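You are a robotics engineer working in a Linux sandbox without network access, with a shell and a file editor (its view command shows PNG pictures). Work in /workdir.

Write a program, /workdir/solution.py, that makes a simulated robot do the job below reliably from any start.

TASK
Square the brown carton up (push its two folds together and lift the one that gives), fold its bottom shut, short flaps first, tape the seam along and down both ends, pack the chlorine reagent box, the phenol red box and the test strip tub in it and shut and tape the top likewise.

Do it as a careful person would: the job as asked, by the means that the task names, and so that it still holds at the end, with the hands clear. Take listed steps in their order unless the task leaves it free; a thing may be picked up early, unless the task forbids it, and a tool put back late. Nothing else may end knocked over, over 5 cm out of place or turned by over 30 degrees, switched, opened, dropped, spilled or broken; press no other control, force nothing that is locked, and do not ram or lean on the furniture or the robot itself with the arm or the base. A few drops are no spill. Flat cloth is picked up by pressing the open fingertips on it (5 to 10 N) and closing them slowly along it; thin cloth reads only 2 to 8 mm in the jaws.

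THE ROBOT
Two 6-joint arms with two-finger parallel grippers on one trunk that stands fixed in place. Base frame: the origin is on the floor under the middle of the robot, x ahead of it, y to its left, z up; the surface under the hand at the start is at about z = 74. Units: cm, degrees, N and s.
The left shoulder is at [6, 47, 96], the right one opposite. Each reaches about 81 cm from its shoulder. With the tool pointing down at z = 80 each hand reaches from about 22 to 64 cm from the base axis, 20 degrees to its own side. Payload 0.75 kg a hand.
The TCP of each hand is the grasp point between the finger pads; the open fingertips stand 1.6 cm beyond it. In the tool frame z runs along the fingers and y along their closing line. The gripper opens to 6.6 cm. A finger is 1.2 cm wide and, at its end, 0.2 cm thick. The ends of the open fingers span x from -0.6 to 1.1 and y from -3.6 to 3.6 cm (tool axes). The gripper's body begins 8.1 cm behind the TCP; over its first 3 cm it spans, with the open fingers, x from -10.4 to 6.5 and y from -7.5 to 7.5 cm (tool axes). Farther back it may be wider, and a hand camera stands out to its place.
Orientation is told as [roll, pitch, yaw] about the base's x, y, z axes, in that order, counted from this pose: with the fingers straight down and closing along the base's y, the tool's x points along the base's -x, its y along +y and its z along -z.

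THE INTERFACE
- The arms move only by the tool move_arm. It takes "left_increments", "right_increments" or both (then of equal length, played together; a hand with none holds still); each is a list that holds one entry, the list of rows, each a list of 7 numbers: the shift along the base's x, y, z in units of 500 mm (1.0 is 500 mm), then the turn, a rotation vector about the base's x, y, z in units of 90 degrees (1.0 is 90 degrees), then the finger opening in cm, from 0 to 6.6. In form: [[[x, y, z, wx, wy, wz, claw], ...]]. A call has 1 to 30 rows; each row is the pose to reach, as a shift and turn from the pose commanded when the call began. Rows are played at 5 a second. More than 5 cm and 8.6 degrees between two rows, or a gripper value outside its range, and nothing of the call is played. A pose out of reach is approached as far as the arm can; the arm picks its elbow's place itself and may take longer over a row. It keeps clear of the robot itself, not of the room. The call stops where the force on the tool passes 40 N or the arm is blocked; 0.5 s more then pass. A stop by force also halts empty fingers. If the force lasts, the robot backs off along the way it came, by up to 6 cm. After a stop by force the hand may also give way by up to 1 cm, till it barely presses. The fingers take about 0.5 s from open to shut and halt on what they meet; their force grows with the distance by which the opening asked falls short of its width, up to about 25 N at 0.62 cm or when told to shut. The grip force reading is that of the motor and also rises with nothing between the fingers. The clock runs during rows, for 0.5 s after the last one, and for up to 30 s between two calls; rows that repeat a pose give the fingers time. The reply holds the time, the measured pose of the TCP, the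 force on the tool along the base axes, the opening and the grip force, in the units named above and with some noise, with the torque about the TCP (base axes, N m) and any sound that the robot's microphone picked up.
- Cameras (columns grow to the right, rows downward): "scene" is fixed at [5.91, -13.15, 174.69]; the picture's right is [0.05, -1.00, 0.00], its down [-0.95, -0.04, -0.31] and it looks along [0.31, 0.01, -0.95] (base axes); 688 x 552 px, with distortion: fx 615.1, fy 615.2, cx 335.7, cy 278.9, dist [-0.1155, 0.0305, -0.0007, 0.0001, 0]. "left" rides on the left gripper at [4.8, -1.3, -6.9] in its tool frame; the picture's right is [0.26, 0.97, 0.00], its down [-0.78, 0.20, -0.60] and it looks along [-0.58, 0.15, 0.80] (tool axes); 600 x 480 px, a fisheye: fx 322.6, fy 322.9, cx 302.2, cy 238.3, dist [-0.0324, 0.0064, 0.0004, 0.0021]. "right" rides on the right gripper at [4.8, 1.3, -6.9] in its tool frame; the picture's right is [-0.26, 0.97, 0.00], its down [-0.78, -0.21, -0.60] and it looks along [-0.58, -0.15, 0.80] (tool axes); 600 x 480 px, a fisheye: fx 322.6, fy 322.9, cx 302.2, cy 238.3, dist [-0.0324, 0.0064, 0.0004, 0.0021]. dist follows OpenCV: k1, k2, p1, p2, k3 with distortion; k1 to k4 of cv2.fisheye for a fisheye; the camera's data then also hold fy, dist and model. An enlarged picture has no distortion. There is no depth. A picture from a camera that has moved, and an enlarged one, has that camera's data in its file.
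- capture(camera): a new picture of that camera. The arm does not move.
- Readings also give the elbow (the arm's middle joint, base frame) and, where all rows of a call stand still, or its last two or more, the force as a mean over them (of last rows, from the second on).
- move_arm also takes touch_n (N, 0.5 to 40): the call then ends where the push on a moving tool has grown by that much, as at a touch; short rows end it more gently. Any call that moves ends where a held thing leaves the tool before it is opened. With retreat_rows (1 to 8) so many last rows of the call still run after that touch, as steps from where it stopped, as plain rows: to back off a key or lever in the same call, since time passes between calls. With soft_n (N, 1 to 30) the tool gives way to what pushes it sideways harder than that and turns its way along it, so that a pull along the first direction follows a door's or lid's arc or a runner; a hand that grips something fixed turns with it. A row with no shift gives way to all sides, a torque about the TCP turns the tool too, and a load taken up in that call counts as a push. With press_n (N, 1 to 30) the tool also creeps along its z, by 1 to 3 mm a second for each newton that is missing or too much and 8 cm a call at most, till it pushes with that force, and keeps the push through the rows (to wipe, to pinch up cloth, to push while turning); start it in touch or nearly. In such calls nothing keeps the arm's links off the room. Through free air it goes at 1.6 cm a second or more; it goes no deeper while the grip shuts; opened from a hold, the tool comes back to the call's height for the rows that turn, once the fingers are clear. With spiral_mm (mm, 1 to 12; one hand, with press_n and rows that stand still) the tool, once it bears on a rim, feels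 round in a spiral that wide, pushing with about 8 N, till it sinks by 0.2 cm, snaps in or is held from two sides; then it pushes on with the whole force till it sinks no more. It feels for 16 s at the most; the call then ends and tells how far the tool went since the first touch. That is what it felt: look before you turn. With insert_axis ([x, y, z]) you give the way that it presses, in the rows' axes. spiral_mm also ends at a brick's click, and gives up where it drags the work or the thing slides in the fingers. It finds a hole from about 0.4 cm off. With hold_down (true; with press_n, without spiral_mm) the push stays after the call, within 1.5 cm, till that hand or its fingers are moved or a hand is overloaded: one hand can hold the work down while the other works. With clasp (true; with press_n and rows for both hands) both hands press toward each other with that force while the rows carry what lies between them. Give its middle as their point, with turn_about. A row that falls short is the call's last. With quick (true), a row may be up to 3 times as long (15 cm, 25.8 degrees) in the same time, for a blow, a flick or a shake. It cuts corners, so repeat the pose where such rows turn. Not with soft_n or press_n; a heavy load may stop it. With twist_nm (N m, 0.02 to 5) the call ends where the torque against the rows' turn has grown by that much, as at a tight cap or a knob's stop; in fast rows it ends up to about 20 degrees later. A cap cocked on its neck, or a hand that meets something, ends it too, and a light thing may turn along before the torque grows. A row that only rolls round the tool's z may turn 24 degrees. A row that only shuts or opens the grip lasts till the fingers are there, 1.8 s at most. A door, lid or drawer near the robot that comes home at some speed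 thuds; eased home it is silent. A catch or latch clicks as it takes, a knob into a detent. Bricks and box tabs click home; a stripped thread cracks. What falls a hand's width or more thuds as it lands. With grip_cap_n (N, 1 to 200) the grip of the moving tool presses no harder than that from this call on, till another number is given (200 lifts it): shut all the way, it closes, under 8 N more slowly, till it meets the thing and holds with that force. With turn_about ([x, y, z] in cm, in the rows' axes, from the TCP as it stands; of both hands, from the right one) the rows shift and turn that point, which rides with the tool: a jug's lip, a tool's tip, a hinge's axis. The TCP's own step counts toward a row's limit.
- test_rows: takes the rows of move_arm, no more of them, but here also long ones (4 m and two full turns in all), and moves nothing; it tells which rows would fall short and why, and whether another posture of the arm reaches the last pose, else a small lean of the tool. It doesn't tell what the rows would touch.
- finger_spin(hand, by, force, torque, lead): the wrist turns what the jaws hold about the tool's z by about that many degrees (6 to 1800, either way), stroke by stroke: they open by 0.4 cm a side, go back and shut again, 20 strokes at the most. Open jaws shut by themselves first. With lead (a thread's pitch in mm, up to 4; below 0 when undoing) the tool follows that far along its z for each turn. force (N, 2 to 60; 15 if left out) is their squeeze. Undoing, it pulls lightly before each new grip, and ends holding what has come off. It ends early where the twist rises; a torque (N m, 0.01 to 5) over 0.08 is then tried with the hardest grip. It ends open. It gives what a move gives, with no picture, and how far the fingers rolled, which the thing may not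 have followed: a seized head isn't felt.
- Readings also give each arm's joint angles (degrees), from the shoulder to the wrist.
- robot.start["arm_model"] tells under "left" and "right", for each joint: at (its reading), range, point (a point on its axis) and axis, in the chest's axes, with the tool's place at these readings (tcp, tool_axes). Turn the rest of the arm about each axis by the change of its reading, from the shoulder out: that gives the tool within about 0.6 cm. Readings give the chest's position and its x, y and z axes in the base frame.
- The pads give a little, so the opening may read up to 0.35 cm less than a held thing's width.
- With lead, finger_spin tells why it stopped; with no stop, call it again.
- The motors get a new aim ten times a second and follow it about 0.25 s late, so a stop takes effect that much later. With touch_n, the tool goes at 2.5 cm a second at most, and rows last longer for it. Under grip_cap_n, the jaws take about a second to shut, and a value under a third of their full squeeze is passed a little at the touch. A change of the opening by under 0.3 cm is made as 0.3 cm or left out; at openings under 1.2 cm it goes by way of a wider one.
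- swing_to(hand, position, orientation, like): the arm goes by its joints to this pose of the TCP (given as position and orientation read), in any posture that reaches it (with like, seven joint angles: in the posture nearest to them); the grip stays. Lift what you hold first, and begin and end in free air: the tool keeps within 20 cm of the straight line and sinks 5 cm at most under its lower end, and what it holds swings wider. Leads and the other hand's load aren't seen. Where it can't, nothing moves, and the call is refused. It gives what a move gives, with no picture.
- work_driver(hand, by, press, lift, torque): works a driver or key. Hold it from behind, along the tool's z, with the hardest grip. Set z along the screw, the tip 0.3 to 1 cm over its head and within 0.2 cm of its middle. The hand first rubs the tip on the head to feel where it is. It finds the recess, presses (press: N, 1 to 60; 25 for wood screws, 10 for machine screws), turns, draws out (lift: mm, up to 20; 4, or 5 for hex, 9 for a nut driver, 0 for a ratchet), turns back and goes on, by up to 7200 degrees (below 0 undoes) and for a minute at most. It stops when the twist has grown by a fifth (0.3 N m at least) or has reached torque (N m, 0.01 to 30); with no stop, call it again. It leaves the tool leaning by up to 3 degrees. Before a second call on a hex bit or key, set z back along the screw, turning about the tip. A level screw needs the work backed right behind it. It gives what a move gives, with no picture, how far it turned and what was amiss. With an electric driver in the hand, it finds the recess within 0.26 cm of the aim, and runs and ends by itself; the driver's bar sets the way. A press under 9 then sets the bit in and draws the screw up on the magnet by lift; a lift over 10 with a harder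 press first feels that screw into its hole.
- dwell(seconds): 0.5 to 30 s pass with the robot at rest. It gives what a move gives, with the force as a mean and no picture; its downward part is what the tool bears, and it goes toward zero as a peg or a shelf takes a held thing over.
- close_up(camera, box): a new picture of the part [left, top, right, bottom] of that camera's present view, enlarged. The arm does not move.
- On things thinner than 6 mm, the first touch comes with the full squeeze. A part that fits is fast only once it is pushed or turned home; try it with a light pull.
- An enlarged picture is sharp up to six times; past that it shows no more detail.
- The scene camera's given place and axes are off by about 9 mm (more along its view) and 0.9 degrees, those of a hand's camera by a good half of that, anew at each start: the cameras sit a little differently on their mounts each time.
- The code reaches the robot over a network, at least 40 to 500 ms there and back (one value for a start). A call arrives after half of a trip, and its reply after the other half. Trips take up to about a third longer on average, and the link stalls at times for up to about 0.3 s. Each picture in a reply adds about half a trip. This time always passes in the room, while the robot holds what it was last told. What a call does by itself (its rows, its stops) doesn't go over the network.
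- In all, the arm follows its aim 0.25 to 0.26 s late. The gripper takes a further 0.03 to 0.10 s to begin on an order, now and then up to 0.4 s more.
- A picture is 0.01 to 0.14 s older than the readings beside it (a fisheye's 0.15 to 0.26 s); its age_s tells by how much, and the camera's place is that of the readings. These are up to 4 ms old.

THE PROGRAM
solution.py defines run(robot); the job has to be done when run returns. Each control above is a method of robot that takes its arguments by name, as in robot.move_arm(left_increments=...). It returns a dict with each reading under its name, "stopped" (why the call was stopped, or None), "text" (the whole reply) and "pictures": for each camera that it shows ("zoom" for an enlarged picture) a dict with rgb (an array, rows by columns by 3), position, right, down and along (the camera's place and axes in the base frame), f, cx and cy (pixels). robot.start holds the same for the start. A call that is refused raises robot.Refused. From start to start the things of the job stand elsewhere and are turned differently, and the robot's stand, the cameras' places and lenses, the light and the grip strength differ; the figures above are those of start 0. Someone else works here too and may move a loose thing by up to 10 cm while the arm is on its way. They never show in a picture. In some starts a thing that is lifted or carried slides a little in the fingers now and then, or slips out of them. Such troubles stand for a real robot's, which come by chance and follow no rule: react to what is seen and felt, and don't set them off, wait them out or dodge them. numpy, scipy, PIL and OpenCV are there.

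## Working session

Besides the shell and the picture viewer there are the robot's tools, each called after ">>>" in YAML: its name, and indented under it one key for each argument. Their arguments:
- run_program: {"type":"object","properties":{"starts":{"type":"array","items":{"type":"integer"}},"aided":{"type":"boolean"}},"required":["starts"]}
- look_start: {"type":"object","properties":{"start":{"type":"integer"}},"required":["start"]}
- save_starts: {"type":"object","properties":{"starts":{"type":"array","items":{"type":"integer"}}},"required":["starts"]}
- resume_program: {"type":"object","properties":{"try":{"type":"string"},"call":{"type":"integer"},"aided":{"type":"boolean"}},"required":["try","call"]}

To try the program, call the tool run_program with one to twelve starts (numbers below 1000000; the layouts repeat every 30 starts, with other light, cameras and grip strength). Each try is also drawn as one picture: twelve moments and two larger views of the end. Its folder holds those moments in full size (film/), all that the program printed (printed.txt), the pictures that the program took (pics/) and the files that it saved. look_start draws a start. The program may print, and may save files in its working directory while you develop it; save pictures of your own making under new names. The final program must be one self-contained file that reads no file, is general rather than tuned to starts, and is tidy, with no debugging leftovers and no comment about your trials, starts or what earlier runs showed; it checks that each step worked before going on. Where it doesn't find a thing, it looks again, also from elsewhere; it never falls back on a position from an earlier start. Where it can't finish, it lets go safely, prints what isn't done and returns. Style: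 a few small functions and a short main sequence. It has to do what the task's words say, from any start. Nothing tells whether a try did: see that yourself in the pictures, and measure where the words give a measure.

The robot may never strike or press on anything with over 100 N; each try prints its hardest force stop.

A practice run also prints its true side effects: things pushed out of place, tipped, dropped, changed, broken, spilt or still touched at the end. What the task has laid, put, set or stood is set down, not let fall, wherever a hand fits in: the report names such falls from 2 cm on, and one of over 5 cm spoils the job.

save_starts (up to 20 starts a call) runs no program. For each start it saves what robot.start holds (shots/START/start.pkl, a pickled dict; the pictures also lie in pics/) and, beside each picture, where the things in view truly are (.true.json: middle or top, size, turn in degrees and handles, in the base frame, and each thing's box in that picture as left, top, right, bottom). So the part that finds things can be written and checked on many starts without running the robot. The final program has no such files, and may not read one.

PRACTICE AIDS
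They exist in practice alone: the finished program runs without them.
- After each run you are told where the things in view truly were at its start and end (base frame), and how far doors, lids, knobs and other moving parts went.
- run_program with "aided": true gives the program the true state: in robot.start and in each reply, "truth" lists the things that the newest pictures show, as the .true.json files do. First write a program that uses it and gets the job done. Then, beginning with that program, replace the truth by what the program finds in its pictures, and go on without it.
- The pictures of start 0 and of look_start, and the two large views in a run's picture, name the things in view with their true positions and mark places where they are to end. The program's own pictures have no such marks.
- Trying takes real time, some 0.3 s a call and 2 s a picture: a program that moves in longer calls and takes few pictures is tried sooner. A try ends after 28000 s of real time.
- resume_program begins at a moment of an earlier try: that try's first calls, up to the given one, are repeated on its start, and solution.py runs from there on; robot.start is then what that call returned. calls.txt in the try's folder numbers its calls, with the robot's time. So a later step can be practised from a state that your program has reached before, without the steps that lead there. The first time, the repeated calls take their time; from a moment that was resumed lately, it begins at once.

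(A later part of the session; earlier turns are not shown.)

```bash
cd /workdir; for n in 20 21 23 25 26 27 28 29 30 31 32; do echo "#### e$n"; cat e$n.py; done
```

```text
#### e20
def main(b,L,R):
    b.snap('scene','leaf',at=[69,-14,87],half=130); b.look('scene')
    carry(b,L,'chlorine reagent box',(42,31),0)
    drag(b,[43.5,-6],-93); b.look('scene')
    C,Rz=b.cpose(); w,u,_=Rz.T; C[2]=74
    RL=Rz@frame([sin(30),0,-cos(30)],y=[1,0,1]); RR=Rz@frame([0,sin(42),-cos(42)],x=-X)
    tipL=RL@[0.2,0,1.6]; tipR=RR@[0.2,-3.4,1.6]
    b.go(R,C+Rz@[0,-28,8]-tipR,RR); b.go(R,C+Rz@[0,-28,0.9]-tipR,hold=1); b.line('',R); press(b,R,-Z,0.25,lag=.25); b.line('table',R)
    b.go(R,R.aim[0]*[1,1,0]+Z*(R.p[2]-0.1))
    b.go(L,C+Rz@[-14,2,12]-tipL,RL,0); b.go(L,C+Rz@[-14,2,1.0]-tipL,hold=1); b.line('',L); press(b,L,-Z,0.25,lag=.25); b.line('table',L)
    zt=L.p[2]
    b.go(L,L.aim[0]*[1,1,0]+Z*(zt+0.7),hold=1); b.line('up',L); b.settle(L); b.line('set',L); b.snap('left')
    for k in range(5):
        b.shift(L,w*0.5,hold=1); b.line('in',L)
    b.snap('left'); b.look('scene')
    b.shift(L,-Z*0.8,speed=.3,hold=1); b.line('pin',L); b.snap('left'); b.look('scene')
    b.shift(R,u*4,speed=0.7,hold=1); b.line('under',L,R)
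    p0=R.aim[0]; b.mem['p0']=p0
    arc=lambda t:p0+u*15*(1-cos(t))+Z*15*sin(t)
    for t in [8,16,24,32]:
        b.go(R,arc(t),speed=1,hold=1); b.line(f't{t}',R)
#### e21
def main(b,L,R):
    b.look('scene')
    C,Rz=b.cpose(); w,u,_=Rz.T; C[2]=74
    RL=Rz@frame([sin(42),0,-cos(42)],y=[1,0,1]); tipL=RL@[0.2,-3.4,1.6]
    b.go(L,C+Rz@[-14,3,12]-tipL,RL,OPEN); b.go(L,C+Rz@[-13.8,3,1.0]-tipL,hold=1); b.line('',L); press(b,L,-Z,0.25,lag=.25); b.line('table',L)
    zt=L.p[2]
    b.go(L,L.aim[0]*[1,1,0]+Z*(zt+0.7),hold=1); b.line('up',L); b.settle(L); b.line('set',L); b.snap('left')
    for k in range(4):
        b.shift(L,w*0.5,hold=1); b.line('in',L)
    b.snap('left'); b.look('scene')
    b.shift(L,-Z*0.8,speed=.3,hold=1); b.line('pin',L); b.snap('left'); b.look('scene')
    b.shift(R,u*4,speed=0.7,hold=1); b.line('under',L,R)
    p0=R.aim[0]; b.mem['p0']=p0
    arc=lambda t:p0+u*15*(1-cos(t))+Z*15*sin(t)
    for t in [8,16,24,28]:
        b.go(R,arc(t),speed=1,hold=1); b.line(f't{t}',R)
    b.snap('left')
    b.via(L,(L.aim[0]-w*1.2+Z*1.2,),(L.aim[0]-w*3+Z*14,)); b.look('scene'); b.line('released')
    C,_=b.cpose(); C[2]=74
    RL=Rz@frame([0,-sin(45),-cos(45)],x=-X); tipL=RL@[0.2,0,1.6]
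    b.go(L,C+Rz@[0,13,13]-tipL,RL,0); b.go(L,C+Rz@[0,13,1]-tipL,hold=1); press(b,L,-Z,0.25,lag=.25); b.line('table',L)
    b.go(L,L.aim[0]*[1,1,0]+Z*(L.p[2]-0.2)-u*2.2,speed=1,hold=1); b.look('scene'); b.line('stop',L)
    for t in [35,45,60,75,90]:
        b.go(R,arc(t),speed=1,hold=1); b.line(f't{t}',R)
    b.snap('scene'); b.snap('right')
#### e23
def main(b,L,R):
    b.look('scene')
    C,Rz=b.cpose(); w,u,_=Rz.T; C[2]=74
    b.go(R,b.mem['p0']-u*1.5+Z*.3,speed=1.5); b.shift(R,-u*3+Z*.5); b.line('down')
    b.via(L,(L.aim[0]-w*0.6+Z*1.2,),(L.aim[0]-w*1.5+Z*14,)); b.look('scene'); b.line('released')
    C,Rz=b.cpose(); w,u,_=Rz.T; C[2]=74
    RL=Rz@frame([0,-sin(45),-cos(45)],x=-X); tipL=RL@[0.2,0,1.6]
    RR=Rz@frame([0,sin(38),-cos(38)],x=-X); tipR=RR@[0.2,0,1.6]
    b.shift(R,Z*4); b.go(R,C+Rz@[0,-28,4]-tipR,RR,0); b.go(R,C+Rz@[0,-27.5,0.5]-tipR,hold=1); b.line('',R)
    b.go(L,C+Rz@[0,13,13]-tipL,RL,0); b.go(L,C+Rz@[0,12.5,1]-tipL,hold=1); press(b,L,-Z,0.25,lag=.25); b.line('table',L)
    b.go(L,L.aim[0]*[1,1,0]+Z*(L.p[2]-0.05)-u*1.7,speed=1,hold=1); b.look('scene'); b.line('stop',L)
    arc=lambda t,r=14:C+Rz@[0,-11-r*cos(t)+0.0,r*sin(t)+0.35]-tipR
    for k in range(3): b.shift(R,u*0.7,speed=1,hold=1); b.line('in',L,R)
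    b.mem['C']=C,Rz
    for t in [8,16,30,45,60,75,90,97]:
        b.go(R,arc(t,14.3),speed=1,hold=1); b.line(f't{t}',L,R)
    b.snap('scene'); b.snap('right')
    b.shift(R,-u*6,speed=1,hold=3); b.line('free'); b.wait(5); b.line('free')
#### e25
def main(b,L,R):
    b.look('scene')
    C,Rz=b.cpose(); w,u,_=Rz.T; C[2]=74
    H=C-u*11+Z*0.35
    def pose(t,r,dip):
        Q=Rz@frame([0,cos(dip),-sin(dip)],x=-X)
        return H-u*r*cos(t)+Z*r*sin(t),Q
    p,Q=pose(44,15.3,42)
    b.go(R,p-Q[:,2]*4,Q,2.2); b.go(R,p-Q[:,2]*0.5,speed=1,hold=1); b.line('at',R); b.snap('right')
    for t in [50,60,70,80,88]:
        b.go(R,*pose(t,15.3,max(42,t/2+5)),speed=1,hold=1); b.line(f't{t}',L,R)
    b.go(R,*pose(88,14.8,50),speed=1,hold=1); b.line(f'down',L,R); b.snap('scene')
    b.via(L,(L.aim[0]+u*2+Z*3,),(L.aim[0]+u*12+Z*20,)); b.line('left off',R)
    for t in [100,115,130,145,160,170,176]:
        b.go(R,*pose(t,15.3,t/2+3),speed=1,hold=1); b.line(f't{t}',R)
    b.snap('scene')
    for t in [160,140,120,100,85]:
        b.go(R,*pose(t,16,t/2+3),speed=1,hold=1); b.line(f't{t}',R)
    b.shift(R,-R.R[:,2]*6); b.wait(3); b.line('free'); b.snap('scene')
#### e26
def main(b,L,R):
    b.look('scene')
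    C,Rz=vec(45.8,-3.9,74),rot(Z,-6); w,u,_=Rz.T
    P=C+Z*10; h=10.5; d=5
    both(b,lambda a:clasp_pose(a,P,Rz,0,d,13)); b.settle(L,R)
    both(b,lambda a:clasp_pose(a,P,Rz,0,d,h),speed=1); b.line(f'h{h}',L,R)
    both(b,lambda a:clasp_pose(a,P+Z*9.5,Rz,0,d,h),speed=1.5); b.line('up',L,R)
    M0=C+Z*17.35; M1=vec(40,0,74+17); R1=np.eye(3)
    def f(a,s):
        M,Q=between((M0,Rz),(M1,R1),s)
        return clasp_pose(a,M+Q@rot(Y,90*s)@[0,0,2.15],Q,90*s,d,h) if 0 else clasp_pose(a,M+Q@rot(Y,90*s)@[0,0,2.15],Q,90*s,d*(1-s),h)
    sweep(b,f,20); b.line('turned',L,R); b.snap('scene')
    for z in [14,12.6,12.2]:
        both(b,lambda a:clasp_pose(a,vec(42.15,0,74+z),R1,90,0,h),speed=1); b.line(f'z{z}',L,R)
    both(b,lambda a:clasp_pose(a,vec(42.15,0,74+z),R1,90,0,15),speed=1); b.line('free',L,R); b.snap('scene')
    for t in b.truth: print(t['name'],t.get('centre'),t.get('pivot'),t.get('axis'))
#### e27
def zs(b):
    return ' '.join(f"{t['name'][13]}{t['centre'][2]}" for t in b.truth if t['name'].endswith('wall'))
def main(b,L,R):
    b.look('scene')
    C,Rz=vec(45.8,-3.9,74),rot(Z,-6); w,u,_=Rz.T
    P=C+Z*9.5
    for dip,g in [(0,5),(0,0),(10,5),(-8,5)]:
        both(b,lambda a:clasp_pose(a,P,Rz,0,dip,13),grip=g); b.settle(L,R)
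        both(b,lambda a:clasp_pose(a,P,Rz,0,dip,10.6),speed=1); b.line(f'dip{dip} g{g}',L,R)
        both(b,lambda a:clasp_pose(a,P+Z*2,Rz,0,dip,10.6),speed=0.5); b.line('up '+zs(b),L,R)
        both(b,lambda a:clasp_pose(a,P,Rz,0,dip,10.6),speed=0.5)
        both(b,lambda a:clasp_pose(a,P,Rz,0,dip,13))
#### e28
def main(b,L,R):
    b.look('scene')
    M,Rz=vec(40.25,0.7,74),rot(Z,-1.3); w,u,_=Rz.T
    def pose(a,d,h):
        Q=Rz@rot(X,-a.side*5)@rot(Z,a.side*45)@DOWN
        return M+u*a.side*(11.2-d)+Z*(17.3+h)-Q@[0.2,0,1.6],Q
    def rel(a):
        t=Rz.T@(a.p+a.R@[0.2,0,1.6]-M); d,h=11.2-a.side*t[1],t[2]-17.3
        return f' d{d:.1f} h{h:.1f} a{90-heading((d,h)):.0f}'
    for d,h in [(2.5,-4),(1.8,-4.8),(1,-5),(0.3,-5)]:
        both(b,lambda a:pose(a,d,h),speed=1); b.line(rel(L)+rel(R),L,R)
    b.snap('scene')
    both(b,lambda a:pose(a,3.5,-3),speed=1); b.line('back',L,R)
    both(b,lambda a:pose(a,3,4),speed=2)
    both(b,lambda a:pose(a,-4,13),speed=3); b.snap('scene'); b.line('free')
#### e29
def main(b,L,R):
    b.look('scene')
    def pose(a,d,h,aside=0):
        Q=Rz@rot(Y,a.side*8)@rot(X,-a.side*(42 if a is L else 30))@rot(Z,a.side*90)@DOWN
        return M+u*a.side*aside+w*a.side*(8-d)+Z*(17.7+h)-Q@[0.2,0,1.6],Q
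    M,Rz=stand(b); w,u,_=Rz.T
    both(b,lambda a:pose(a,-3,11,12),speed=3,grip=0); L.resync(); R.resync()
    for pusher,hb in (L,0.7),(R,-1.5):
        M,Rz=stand(b); w,u,_=Rz.T
        f=lambda a,d,h:pose(a,d,h) if a is pusher else pose(a,min(d,0),hb)
        both(b,lambda a:pose(a,-3,8,3),speed=3)
        both(b,lambda a:f(a,-2,4),speed=2); b.settle(L,R); b.look('scene')
        track(b,f,[(0,4),(1,4),(2,4),(3,3.7),(3.7,3.2),(4.3,2.4),(4.6,1.5),(4.6,0.7),(4.6,0.2)],mask=(1,1,0.3))
        b.line('',L,R)
        both(b,lambda a:pose(a,3,7) if a is pusher else pose(a,-3,hb),speed=1)
        both(b,lambda a:pose(a,-3,9,3),speed=3); b.look('scene'); b.line('free')
    b.go(L,[35,25,105],DOWN); takegun(b); b.look('scene'); gline(b)
#### e30
def main(b,L,R):
    b.snap('scene',at=[40,2,97],half=90); b.snap('left'); b.snap('right'); b.line('',L,R); print(L.q,R.q)
    for k in range(3):
        both(b,lambda a:(a.aim[0]-X*a.side*0.45,a.aim[1]),speed=1); b.line('',L,R)
    b.snap('scene',at=[40,2,97],half=90)
#### e31
def main(b,L,R):
    b.look('scene')
    M,Rz=vec(40.25,0.7,74),rot(Z,-1.3); w,u,_=Rz.T
    def pose(a,d,h):
        Q=Rz@rot(X,-a.side*5)@rot(Z,a.side*45)@DOWN
        return M+u*a.side*(11.2-d)+Z*(17.3+h)-Q@[0.2,0,1.6],Q
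    b.wait(25); b.line('held')
    both(b,lambda a:pose(a,3.5,-3),speed=1)
    both(b,lambda a:pose(a,3,4),speed=2)
    both(b,lambda a:pose(a,-8,13),speed=3,grip=OPEN); L.resync(); R.resync(); b.look('scene'); b.line('free')
    b.go(R,[40,-30,105],DOWN)
    M,Rz=stand(b); w,u,_=Rz.T
    P=M-w*7.7+Z*23.5; Q=Rz@rot(Z,90)@DOWN
    b.go(L,P+Z*7,Q,4); b.settle(L); b.go(L,P,speed=1.5); b.go(L,grip=0,hold=3); b.shift(L,Z*0.6); b.line('grip',L)
    M1,R1=vec(37,-2,74),rot(Z,-90)
    def f(s):
        m,r=between((M,Rz),(M1,R1),s); return m+r@[-7.7,0,24.1],r@rot(Z,90)@DOWN
    b.via(L,*[f(s) for s in np.linspace(0,1,7)[1:]],speed=1.5,hold=1); b.shift(L,-Z*0.5); b.line('turned',L)
    b.go(L,grip=4,hold=2); b.shift(L,Z*8); b.look('scene'); b.line('free',L)
    M,Rz=stand(b,True); w,u,_=Rz.T; print(M,heading(w))
    def pose(a,t,r=4.5,out=0,dip=None):
        dip=min(t,42) if dip is None else dip
        Q=Rz@rot(X,a.side*dip)@frame(-a.side*Y,x=-Z)
        return M+u*a.side*(7.7+out-r*sin(t)+0.2*cos(t))+Z*(17.7+r*cos(t)+0.2*sin(t))-Q@[0.2,0,1.6],Q
    both(b,lambda a:pose(a,0,12,8,30),speed=3,grip=5)
    both(b,lambda a:pose(a,0,4.5,2),speed=3); b.settle(L,R); b.look('scene')
    for t in [0,15,30,45,60,75,90,100]:
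        both(b,lambda a:pose(a,t),speed=1); b.line(f't{t}',L,R)
    b.wait(25); b.line('held')
    both(b,lambda a:pose(a,35,6,0,42),speed=1)
    both(b,lambda a:pose(a,0,12,8,42),speed=3); b.snap('scene'); b.line('free')
#### e32
def main(b,L,R):
    b.look('scene')
    M,Rz=stand(b,True); w,u,_=Rz.T; print(M,heading(w))
    def pose(a,d,h,dip=45,half=3.3):
        Q=Rz@rot(X,a.side*dip)@frame(-a.side*Y,x=-X)
        up=np.sign(Q[2,1])
        return M+u*a.side*(7.85-d)+Z*(17.9+h)-Q@[0.2,up*half,1.6],Q
    for a in b.arms: print(a.q,a.solve(pose(a,0,4),a.q))
    both(b,lambda a:pose(a,-8,12),speed=3,grip=OPEN)
    f,g=R,L
    both(b,lambda a:pose(a,-2.5,4.6 if a is f else 3.0),speed=3); b.settle(L,R)
    for d,h,e in [(0.3,4.6,0.3),(1.5,4.5,1),(3,4.3,1.7),(4.3,3.8,2),(5,2.8,1.7),(5,1.5,1),(4.7,0.2,0.3)]:
        both(b,lambda a:pose(a,d,h) if a is f else pose(a,e,3),speed=1); b.line(f'{d},{h}',L,R)
    b.go(g,*pose(g,0,4.6),speed=1)
    for d,h,e in [(1.5,4.5,1),(3,4.3,1.5),(4.3,3.8,1.7),(5,2.8,1.5),(5,1.5,1),(4.7,0.2,0.3)]:
        both(b,lambda a:pose(a,d,h) if a is g else pose(a,4.7+e,0.2),speed=1); b.line(f'{d},{h}',L,R)
    b.snap('scene'); b.wait(25); b.line('held')
    for k in ((3.5,2),(2,5),(-6,9)): both(b,lambda a:pose(a,*k),speed=1.5)
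    b.look('scene'); b.line('free')
    b.go(L,[30,20,110],DOWN)
    takegun(b); b.snap('scene'); gline(b)
    M,Rz=stand(b,True); w,u,_=Rz.T; print(M,heading(w)); b.mem['M']=M,Rz
    Q=Rz@rot(Z,180)@DOWN
    b.go(L,M-w*5+Z*28,Q,OPEN); b.settle(L)
    for h in [3.5,2,1,0.2,-0.2]:
        b.go(L,M-w*5+Z*(17.9+1.6+h),speed=1,hold=1); b.line(f'{h}',L)
    b.snap('scene'); b.snap('left')
```

```bash
cd /workdir; for f in e37 e38 e42 e43 e44 an10 an15 off dry; do echo "#### $f"; cat $f.py; done
```

```text
#### e37
def main(b,L,R):
    b.swing(L,vec(30,20,108),DOWN)
    takegun2(b); gfit(b,'hang')
    b.swing(R,vec(48,-32,112),gunR(-X,0)@rot(Y,90)@GT,speed=2,hold=2); gfit(b,'level')
    for f in (12,8,6): b.go(R,hold=5,grip_cap_n=f); gfit(b,f'cap{f}')
    b.go(R,hold=5,grip_cap_n=200); retrue(b); R.load_at=b.mem['ro'][0]*0.35
    M,Rz=vec(36.55,-1.3,74),rot(Z,0.5); w,u,_=Rz.T; b.mem['M']=M,Rz
    Q=Rz@rot(Z,180)@DOWN
    b.swing(L,M-w*8+u*8+Z*27,Q); b.go(L,M-w*8+Z*25,Q,OPEN); b.settle(L)
    b.go(L,M-w*8+Z*20,speed=1,hold=1,push=-Z*12); b.line('',L)
    b.bear(L,-Z*18); b.line('bear',L)
    b.go(R,*gP(b,14.5,90,10,-14),speed=2); b.go(R,*gP(b,14.5,87,10),hold=1); b.settle(R); retrue(b); b.snap('right')
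#### e38
def main(b,L,R):
    M,Rz=b.mem['M']; w,u,_=Rz.T; M[1]=-1.15; retrue(b)
    b.go(L,R=rot(w,-3)@L.aim[1],hold=1); b.bear(L,-Z*18); b.line('left',L)
    b.go(R,*gP(b,14,87,10),speed=1); b.settle(R); print(b.bear(R,-w*2.5)); gl(b,'wall'); s,z=gS(b); retrue(b)
    b.go(R,*gP(b,s,91,10),speed=0.5,hold=1); gl(b,'up'); retrue(b)
    top=93.5
    b.go(R,*gP(b,s-0.1,92.6,10),speed=0.4,push=-w*1)
    b.go(R,*gP(b,s-0.9,93.8,10),speed=0.4,push=0*Z)
    b.go(R,*gP(b,10.7,93.9,10),speed=0.4,hold=1); gl(b); b.bear(R,-Z*10); gl(b); retrue(b); top=gS(b)[1]
    b.go(R,*gP(b,7,top,10),speed=0.4,hold=1); gl(b); retrue(b)
    b.go(R,*gP(b,3,top,10),speed=0.4,hold=1); gl(b); retrue(b); b.snap('scene',at=[43,-1,92],half=70)
    b.go(L,push=0*Z); b.via(L,(L.aim[0]+Z*4,),(L.aim[0]+Z*8+u*20,)); b.look('scene'); gl(b,'left off')
    for k,le in ((-3,25),(-9,35)):
        b.go(R,*gP(b,k,top,le),speed=0.4,hold=1); gl(b); retrue(b)
    b.snap('scene',at=[36,-1,92],half=90)
#### e42
def main(b,L,R):
    M,Rz=b.mem['M']; w,u,_=Rz.T; b.mem['side']=5; ears(b); M[1]=-1.8
    b.go(R,*gP(b,4.5,96,5),push=0*Z)
    b.go(L,push=0*Z); b.via(L,(L.aim[0]+Z*4,),(L.aim[0]+Z*8+u*22,))
    for le,s0 in ((60,9.5),(72,9.5),(84,9.5),(93,9.5),(-20,-4),(-28,-4)):
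        b.go(R,*gP(b,s0,96,le),speed=2); b.settle(R); retrue(b); b.go(R,*gP(b,s0,94.2,le),speed=1);  b.bear(R,-Z*3); z=gS(b)[1]; gl(b,'on')
        b.go(R,*gP(b,s0-5.5,z,le),speed=0.4,hold=1); gl(b,f'top lean{le}'); b.go(R,*gP(b,s0-5.5,96,le),push=0*Z)
    b.go(R,*gP(b,0,102,3,-25),hold=1); gl(b)
    b.swing(L,vec(40,6,104),frame(vec(1,-0.7,-0.35),x=Z),hold=1); b.snap('left'); t=[t for t in b.truth if 'leaflet' in t['name']]; print(t)
    for dy in (-9,9): b.snap('left',at=np.array(t[0]['centre'])+Y*dy,half=110)
#### e43
def main(b,L,R):
    M,Rz=b.mem['M']; w,u,_=Rz.T; b.mem['side']=4; ears(b); M[1]=-1.8
    gG(b,4.9,95.5,-5,push=0*Z); gG(b,14.5,95.5,12); retrue(b)
    for f in (4,6,8):
        gG(b,14,86.5,8); b.settle(R); retrue(b); gG(b,14,86.5,8); b.settle(R); b.bear(R,-w*2); s=gS(b)[0]; gl(b,'touch')
        b.play({R:R.rows_to()*4,L:L.rows_to()*4},push={R:-w*f,L:w*(f-3)-Z*18},hold=1); retrue(b)
        gG(b,s,86.5,8,hold=2); gl(b,'on'); retrue(b); b.line('',L)
        gG(b,s,91,8,speed=0.4,hold=1); gl(b,f'wall f{f}'); retrue(b)
        b.play({R:R.rows_to()*4,L:L.rows_to()*4},push={R:0*w,L:-Z*18},hold=1); gG(b,14.5,91,8)
    gG(b,14.5,97,15); gG(b,5,100,15,-25,speed=2); gl(b); lookfar(b)
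#### e44
def main(b,L,R):
    rng=np.random.default_rng(1); b.look('scene'); C,Rz=b.cpose(); F=C-Rz[:,1]*7.5
    park={L:vec(30,42,108),R:vec(28,-50,108)}
    for a in b.arms: b.swing(a,park[a],DOWN)
    b.snap('scene','s')
    for a in b.arms:
        k=0
        for t in range(3000):
            z=unit(vec(rng.uniform(-0.5,1.2),-a.side*rng.uniform(-0.5,1.8),-1))
            p,Q=lookpose(a,F+rng.normal(0,3,3)*[1,1,0],z,rng.uniform(-150,150),rng.uniform(24,42))
            if p[2]<86 or p[0]>48 or p[0]<20 or not pathok(a,p,Q): continue
            b.swing(a,p,Q,hold=2,speed=4); b.snap(a.name,f'{a.name}{k:02d}'); k+=1
            if k==14: break
        for p in (park[a],park[a]-Z*8):
            if pathok(a,p,DOWN): b.swing(a,p,DOWN); break
        else: print('no park'); b.shift(a,Y*a.side*20)
#### an10
exec(open('off.py').read()); exec(open('see.py').read())
def flat(C,Rz):
    B=[]
    for u0,u1,z0,z1,h in ((11.17,-11.0,74,74,5.1),(11.17,-4,74.35,74.87,4.7),(-4,-26.17,74.87,74.87,5.1),(-11,-26.17,74,74.52,4.7)):
        a=vec(0,u1-u0,z1-z0); e=unit(a); n=Z*0.35
        B.append(block(vec(-5.05,u0,z0),X*10.1,a,n))
        for s in(-1,1): B.append(block(vec(s*h,u0,z0)+e*INS,X*s*7.5,a-2*e*INS,n))
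    return np.array(B)@Rz.T+C*[1,1,0]
INS=0.4
def moved(cam,v):
    c=dict(cam); Rv=Rotation.from_rotvec(v[3:],degrees=True).as_matrix(); c['position']=np.array(cam['position'])+v[:3]
    for k in('right','down','along'): c[k]=Rv@cam[k]
    return c
def pnp(cam,P):
    sc=card_map(balanced(cam)); v=np.zeros(6); F=P.reshape(-1,3)
    for reach in (40,40,25,12,6,3,3):
        i,n,t,vis=match_outline(moved(cam,v),sc,P,reach)
        f=lambda v:np.r_[((project(moved(cam,v),F[i])-t)*n).sum(1),v[:3]*(2 if reach>20 else .05),v[3:]*.05]
        r=optimize.least_squares(f,v,loss='soft_l1',f_scale=reach/6); v=r.x
    return v,r.fun[:-6],i,n,t,vis,np.sqrt(np.diag(np.linalg.inv(r.jac.T@r.jac)))
def truepose(run,s):
    k={}
    for f in glob.glob(f'runs/{run}_start{s}/*.pkl'):
        if 'state' not in f: k.update({t['name']:t for t in pickle.load(open(f,'rb'))['truth']})
    t=k['brown carton']; return np.array(t['centre']),rot(Z,t['yaw']+90)
if __name__=='__main__':
  out={}
  for s in (12,3,22):
    C,Rz=truepose('064',s); P=edge_points(flat(C,Rz))
    for f in sorted(glob.glob(f'runs/064_start{s}/*t[01]*.pkl')):
        d=pickle.load(open(f,'rb')); cam=d['pic']; name=f.split('/')[-1][:-4]
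        v,res,i,n,t,vis,sd=pnp(cam,P); a=L if 'left' in name else R; a.read(d['last'])
        out[s,name]=dict(v=v,q=a.q,p=a.p,R=a.R,cam={k:x for k,x in cam.items() if k!='rgb'},i=i,n=n,t=t,P=P.reshape(-1,3)[i],sd=sd,res=res)
        if s==12: print(name,a.q.round(0),v[:3],a.R.T@v[3:],len(i),vis,np.std(res).round(2),sd[:3].max().round(2))
  pickle.dump(out,open('v/cal.pkl','wb'))
#### an15
s=open('an14.py').read(); s=s[:s.index("x=np.zeros(126)")]; exec(s)
use=np.zeros(54); use[36:]=1
x=optimize.least_squares(f,np.zeros(126),loss='soft_l1',args=(use,),max_nfev=8).x; r,T=f(x,use,True)
from collections import defaultdict
E=defaultdict(list); P0=edge_points(flat(np.zeros(3),np.eye(3)))
for o,e in zip(V,r):
    d=np.linalg.norm(o['P']-o['cam']['position'],axis=1)
    for i,ee,dd in zip(o['i'],e,d): E[i//13].append((-ee,-ee*dd/322))
for k,v in sorted(E.items()):
    if len(v)>60: e=P0.reshape(-1,13,3)[k]; print(k//12,e[0],e[-1],len(v),np.median(v,0),np.std(v,0))
print()
for o,e in zip(V,r):
    if o['k'] not in (0,1,3): continue
    d=np.linalg.norm(o['P']-o['cam']['position'],axis=1); Pl=P0.reshape(-1,3)[o['i']]; c=-e*d/322
    m=lambda s: f'{np.median(c[s]):5.2f}({np.std(c[s]):.2f})' if s.sum()>4 else '     -     '
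    print(o['k'],m(Pl[:,0]>12.1),m(Pl[:,0]<-12.1),m(Pl[:,1]>10.7),m(Pl[:,1]<-25.7),np.median(d).round(0))
#### off
exec(open('/workdir/core.py').read()); exec(open('/workdir/x.py').read())
import pickle,glob,json
from PIL import Image,ImageDraw
np.set_printoptions(precision=1,suppress=True,linewidth=170)
def shot(s): return pickle.load(open(f'/workdir/shots/{s}/start.pkl','rb'))
def pk(run,name): return pickle.load(open(glob.glob(f'/workdir/runs/{run}*/{name}.pkl')[0],'rb'))
_s=shot(12); L=Arm('left',_s); R=Arm('right',_s)
def Q(a,pose):
    q=a.solve(pose,vec(0,0,90,0,90,0)); return q.round(0),bool(a.reaches(pose))
#### dry
"""Runs solution.py against a mock that only follows the commands: catches reach and syntax errors."""
import sys,pickle,glob,os,io,contextlib,numpy as np,runpy
g=runpy.run_path('/workdir/solution.py'); g=g['run'].__globals__
run,call=(sys.argv[1],int(sys.argv[2])) if len(sys.argv)>2 else (None,0)
st=pickle.load(open(f'/workdir/shots/{sys.argv[1] if len(sys.argv)==2 else 12}/start.pkl','rb')); known={}
import json
for t in json.load(open(glob.glob(f'/workdir/shots/{sys.argv[1] if len(sys.argv)==2 else 12}/pics/*scene*.true.json')[0]))['things']: known[t['name']]=t
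known.setdefault('blue tape gun',{'name':'blue tape gun','centre':[40.7,-52,76.9],'yaw':-1,'tilt':0,'handles':[[31.5,-53.7,76.9]]})
if run:
    log=pickle.load(open(glob.glob(f'/workdir/runs/{run}*')[0]+'/state.pkl','rb')); known.update(pickle.loads(log[call])[2].get('known',{}))
class Mock:
    Refused=Exception; _n=1
    def __init__(s): s.start=dict(st,truth=list(known.values()))
    def __getattr__(s,n):
        def f(**k):
            s._n+=1
            for v in (k.get('left_increments'),k.get('right_increments')):
                if v:
                    a=np.vstack([np.zeros(7),v[0]]); r=g['Rotation'].from_rotvec(a[:,3:6]*90,degrees=True)
                    assert np.linalg.norm(np.diff(a[:,:3],axis=0),axis=1).max()*50<5 and np.degrees((r[1:]*r[:-1].inv()).magnitude()).max()<8.6,'row too long'
            return dict(s.start,stopped=None,text='',pictures=dict(st['pictures'],zoom=st['pictures']['scene']))
        return f
rd=g['Arm'].read
def read(s,r):
    if not hasattr(s,'aim'): return rd(s,r)
    s.p,s.R=s.aim; s.q=s.joints
g['Arm'].read=read; g['Dev'].save=lambda *a:None; g['Dev'].dump=lambda s:None
if 'gtrue' in g: g['gtrue']=lambda b:(g['vec'](-23,-2.8,2.2),g['rot'](g['Y'],185))
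with contextlib.redirect_stdout(io.StringIO()): g['run'](Mock())
print('dry ok')
```

View /workdir/start0/pics/000_scene.png

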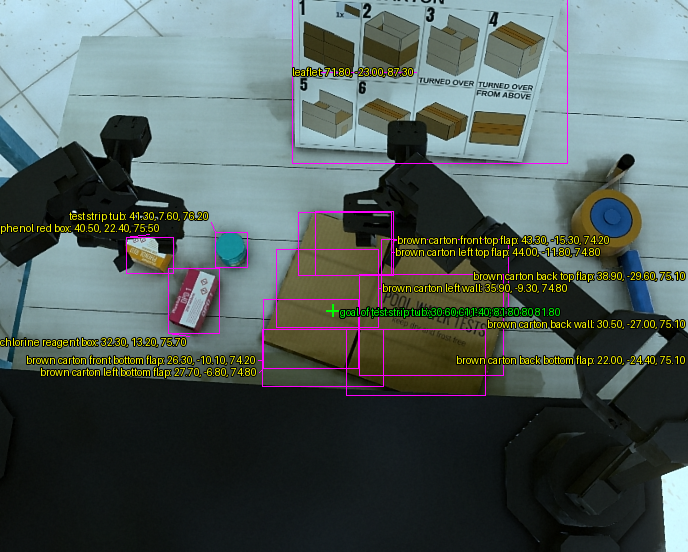

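```bash
cd /workdir; ls runs | tail -50 | tr '\n' ' '; ls runs/*/leaf* ; ls runs/063*; cat runs/063*/printed.txt | tail -30; cat an14.py; cat an13.py | head -60
```

```text
020_start12 021_start12 022_start12 023_start12 023_start3 023_start7 024_start12 025_start12 026_start12 027_start12 028_start12 029_start12 030_start12 031_start12 032_start12 033_start12 034_start12 035_start12 036_start12 037_start12 038_start12 039_start12 040_start12 041_start12 042_start12 043_start12 044_start12 045_start12 046_start12 047_start12 048_start12 049_start12 050_start12 051_start12 052_start12 053_start12 054_start12 055_start12 056_start12 057_start12 058_start12 059_start12 060_start12 061_start12 062_start12 063_start12 064_start12 064_start14 064_start22 064_start3 runs/024_start12/leaf.pkl
runs/024_start12/leaf.png
a00.pkl
a00.png
calls.txt
film
film.png
pics
printed.txt
solution.py
state.pkl
[364]  tip[-23.4  -2.3   3.6] pitch 9 inplane 3 true roller [52.  -1.8 95.6] tilt 92
[366]  tip[-23.3  -2.6   3.9] pitch 10 inplane 2 true roller [49.9 -1.5 86.6] tilt 92
[371] touch ['363:snap'] ro[12.8 -0.3 86. ] F[17.  8. -5.] w2.17
[373]  tip[-23.3  -2.1   3.8] pitch 10 inplane 3 true roller [49.5 -1.9 86. ] tilt 92
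[374] on  ro[12.6 -0.2 86.3] F[-6. -4. -6.] w2.19
[375]  tip[-23.3  -1.7   4.1] pitch 10 inplane 4 true roller [49.6 -1.6 86.2] tilt 92
[375] L[28.3 -1.5 93.6] e[-0.26 0.02 -0.01] F[1 -5 23] C[36.7, 5.9, 86.6] y-179 t90 W=88 bb=90 fb=90 ft=-4 lb=90 rb=91
[376] wall f4  ro[12.6  0.  90.5] F[ 7.  3. -9.] w2.19
[377]  tip[-23.4  -1.6   3.7] pitch 9 inplane 4 true roller [49.4 -2.  90.5] tilt 91
[384]  tip[-23.4  -2.    4. ] pitch 10 inplane 3 true roller [50.3 -1.4 86.8] tilt 93
[389] touch  ro[13. -0. 86.] F[17.  8. -6.] w2.17
[391]  tip[-23.4  -1.4   4. ] pitch 10 inplane 5 true roller [49.4 -1.5 86. ] tilt 93
[392] on  ro[12.3  0.4 86.5] F[-6. -6. -5.] w2.22
[393]  tip[-23.4  -1.    3.9] pitch 10 inplane 6 true roller [49.3 -1.4 86.5] tilt 92
[393] L[28.3 -1.5 93.6] e[-0.25 0.03 -0.01] F[-6 7 19] C[36.7, 5.9, 86.6] y-179 t90 W=88 bb=90 fb=90 ft=-4 lb=90 rb=91
[394] wall f6  ro[12.2  0.4 90.6] F[  8.   2. -10.] w2.24
[395]  tip[-23.6  -0.3   3.7] pitch 9 inplane 7 true roller [49.5 -1.6 90.5] tilt 93
[402]  tip[-23.5  -2.    4.2] pitch 11 inplane 3 true roller [49.4 -1.4 86.6] tilt 94
[408] touch  ro[13.  -0.1 86.1] F[16.  7. -5.] w2.17
[410]  tip[-23.6  -0.5   3.6] pitch 9 inplane 7 true roller [49.3 -1.9 86.1] tilt 91
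[411] on  ro[11.1  0.4 86.2] F[-3. -3. -3.] w2.36
[412]  tip[-23.7   1.2   3.1] pitch 8 inplane 11 true roller [49.3 -1.7 86.1] tilt 91
[412] L[28.3 -1.5 93.6] e[-0.22 0.02 -0.04] F[-2 -6 24] C[36.7, 5.8, 86.6] y-179 t90 W=88 bb=90 fb=90 ft=-4 lb=90 rb=91
[413] wall f8 ['413:rip, rip'] ro[11.4  0.5 90.9] F[15.  5. -7.] w2.43
[414]  tip[-23.9   2.9   3.1] pitch 8 inplane 15 true roller [49.6 -1.2 90.6] tilt 92
[418]  ['418:snap'] ro[  4.9 -24.9 100. ] F[11.  1. -2.] w2.17
__name__='x'; exec(open('an10.py').read())
import sys
np.set_printoptions(precision=2,suppress=True,linewidth=190)
D=pickle.load(open('v/cal.pkl','rb'))
def rv(v): return Rotation.from_rotvec(v,degrees=True).as_matrix()
S=(12,3,22); V=[]
for (s,n),o in D.items():
    a=L if 'left' in n else R; q=a.solve((o['p'],o['R'])); o['q0']=q; o['a']=a; o['k']=S.index(s)*2+(a is R); o['s']=S.index(s)
    # jacobian: twist per joint
    J=[]
    for j in range(6):
        p,Q=a.pose_at(q+np.eye(6)[j]*.01); J.append(np.r_[(p-o['p']),rotvec(Q@o['R'].T)]/.01)
    o['J']=np.array(J).T
    th=o['J'][2]+np.cross(np.radians(o['J'][3:].T),o['R']@[0,0,-12])[:,2]   # dz of the hand's middle per degree
    el=cos(q[1]+q[2]-90); sh=el+1.58*sin(q[1]+CRANK)
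    o['g']=np.array([0,sh,el,-th[3]*57.3/8,-th[4]*57.3/8,0]); o['g2']=-th*57.3/30
    o['C'],o['Rz']=truepose('064',s) if 0 else (None,None)
    o['loc']=o['R'].T@(np.array(o['cam']['position'])-o['p']); o['ax']=o['R'].T@np.array([o['cam'][k] for k in('right','down','along')]).T
    if len(o['i'])>40 and np.std(o['res'])<1.0: V.append(o)
TP=[truepose('064',s) for s in S]
prev={}
for (s,n),o in sorted(D.items()):
    o['dir']=np.sign(o['q0']-prev.get((s,n[0]),o['q0'])); prev[s,n[0]]=o['q0']
print(len(V))
def f(x,use,full=False):
    r=[];T=[]; G=x[72:]*use
    for o in V:
        y=x[o['k']*12:][:12]; dq=y[:6]+G[:6]*o['g']+G[24:30]*o['g2']
        p,Q=o['a'].pose_at(o['q0']+dq); p=p-o['J'][:3]@(dq*G[18:24])+G[36+3*o['k']:][:3]; c=dict(o['cam']); c['position']=p+Q@(o['loc']+y[6:9]); c['right'],c['down'],c['along']=(Q@rv(y[9:12])@o['ax']).T
        c['f']=c['f']*(1+G[30+o['k']]/100); c['fy']=c['fy']*(1+G[30+o['k']]/100)
        C,Rz=TP[o['s']]; F=C-Rz[:,1]*7.5; P=(o['P']-F)@Rz*[1+G[6]/12.5,1+G[7]/18.7,1]+[0,0,G[8]]; cp=G[9+3*o['s']:][:3]
        P=P@(Rz@rot(Z,cp[2]+1e-9)).T+F+[cp[0],cp[1],0]
        r.append(((project(c,P)-o['t'])*o['n']).sum(1)); T.append(p-o['p'])
    if full: return r,np.array(T)
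    Y_=x[:72].reshape(6,12)
    return np.concatenate(r+[(Y_*([.5]*6+[3]*3+[4]*3)).ravel(),x[72:]*([1]*9+[30,30,8]*3+[1]*18+[2]*18)])
x=np.zeros(126)
for name,idx in (('k',list(range(9))+list(range(18,24))),('base',list(range(9))+list(range(36,54)))):
    use=np.zeros(54); use[list(idx)]=1
    x=optimize.least_squares(f,x*0,loss='soft_l1',args=(use,),max_nfev=8).x; r,T=f(x,use,True)
    print(name,'rms',np.array([np.sqrt(np.mean(e**2)) for e in r]).mean().round(2),'pnp',np.mean([np.std(o['res']) for o in V]).round(2),'tcp',np.sqrt((T**2).mean(0)),T.mean(0)); G=x[72:]
    print('  flex',G[:6],'dims',G[6:9],G[9:18],'back',G[18:24],'g2',G[24:30],'base',G[36:].reshape(6,3)); print(x[:72].reshape(6,12))

for k in range(6): print(k,np.array([o['a'].pose_at(o['q'])[0]-o['p'] for o in V if o['k']==k]).mean(0),np.array([o['a'].pose_at(o['q'])[0]-o['p'] for o in V if o['k']==k]).std(0))
for s in S:
    st=shot(s); print(st['chest position'],st['chest axes'],[j['point'] for j in st['arm_model']['left']['joints'][:2]] if 'joints' in st['arm_model']['left'] else str(st['arm_model']['left'])[:300])
__name__='x'; exec(open('an10.py').read())
import sys
np.set_printoptions(precision=2,suppress=True,linewidth=190)
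D=pickle.load(open('v/cal.pkl','rb'))
def rv(v): return Rotation.from_rotvec(v,degrees=True).as_matrix()
S=(12,3,22); V=[]
for (s,n),o in D.items():
    a=L if 'left' in n else R; q=a.solve((o['p'],o['R'])); o['q0']=q; o['a']=a; o['k']=S.index(s)*2+(a is R); o['s']=S.index(s)
    # jacobian: twist per joint
    J=[]
    for j in range(6):
        p,Q=a.pose_at(q+np.eye(6)[j]*.01); J.append(np.r_[(p-o['p']),rotvec(Q@o['R'].T)]/.01)
    o['J']=np.array(J).T
    th=o['J'][2]+np.cross(np.radians(o['J'][3:].T),o['R']@[0,0,-12])[:,2]   # dz of the hand's middle per degree
    el=cos(q[1]+q[2]-90); sh=el+1.58*sin(q[1]+CRANK)
    o['g']=np.array([0,sh,el,-th[3]*57.3/8,-th[4]*57.3/8,0]); o['g2']=-th*57.3/30
    o['C'],o['Rz']=truepose('064',s) if 0 else (None,None)
    o['loc']=o['R'].T@(np.array(o['cam']['position'])-o['p']); o['ax']=o['R'].T@np.array([o['cam'][k] for k in('right','down','along')]).T
    if len(o['i'])>40 and np.std(o['res'])<1.0: V.append(o)
TP=[truepose('064',s) for s in S]
prev={}
for (s,n),o in sorted(D.items()):
    o['dir']=np.sign(o['q0']-prev.get((s,n[0]),o['q0'])); prev[s,n[0]]=o['q0']
print(len(V))
def f(x,use,full=False):
    r=[];T=[]; G=x[72:]*use
    for o in V:
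        y=x[o['k']*12:][:12]; dq=y[:6]+G[:6]*o['g']+G[18:24]*o['dir']+G[24:30]*o['g2']
        p,Q=o['a'].pose_at(o['q0']+dq); c=dict(o['cam']); c['position']=p+Q@(o['loc']+y[6:9]); c['right'],c['down'],c['along']=(Q@rv(y[9:12])@o['ax']).T
        c['f']=c['f']*(1+G[30+o['k']]/100); c['fy']=c['fy']*(1+G[30+o['k']]/100)
        C,Rz=TP[o['s']]; F=C-Rz[:,1]*7.5; P=(o['P']-F)@Rz*[1+G[6]/12.5,1+G[7]/18.7,1]+[0,0,G[8]]; cp=G[9+3*o['s']:][:3]
        P=P@(Rz@rot(Z,cp[2]+1e-9)).T+F+[cp[0],cp[1],0]
        r.append(((project(c,P)-o['t'])*o['n']).sum(1)); T.append(p-o['p'])
    if full: return r,np.array(T)
    Y_=x[:72].reshape(6,12)
    return np.concatenate(r+[(Y_*([.5]*6+[3]*3+[4]*3)).ravel(),x[72:]*([1]*9+[30,30,8]*3+[1]*18)])
x=np.zeros(108)
for name,idx in (('dims',range(6,18)),('flex',list(range(18))),('flex+backlash',range(24)),('all',range(36))):
    use=np.zeros(36); use[list(idx)]=1
    x=optimize.least_squares(f,x,loss='soft_l1',args=(use,),max_nfev=8).x; r,T=f(x,use,True)
    print(name,'rms',np.array([np.sqrt(np.mean(e**2)) for e in r]).mean().round(2),'pnp',np.mean([np.std(o['res']) for o in V]).round(2),'tcp',np.sqrt((T**2).mean(0)),T.mean(0)); G=x[72:]
    print('  flex',G[:6],'dims',G[6:9],G[9:18],'back',G[18:24],'g2',G[24:30],'f',G[30:])
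print(x[:72].reshape(6,12))
```

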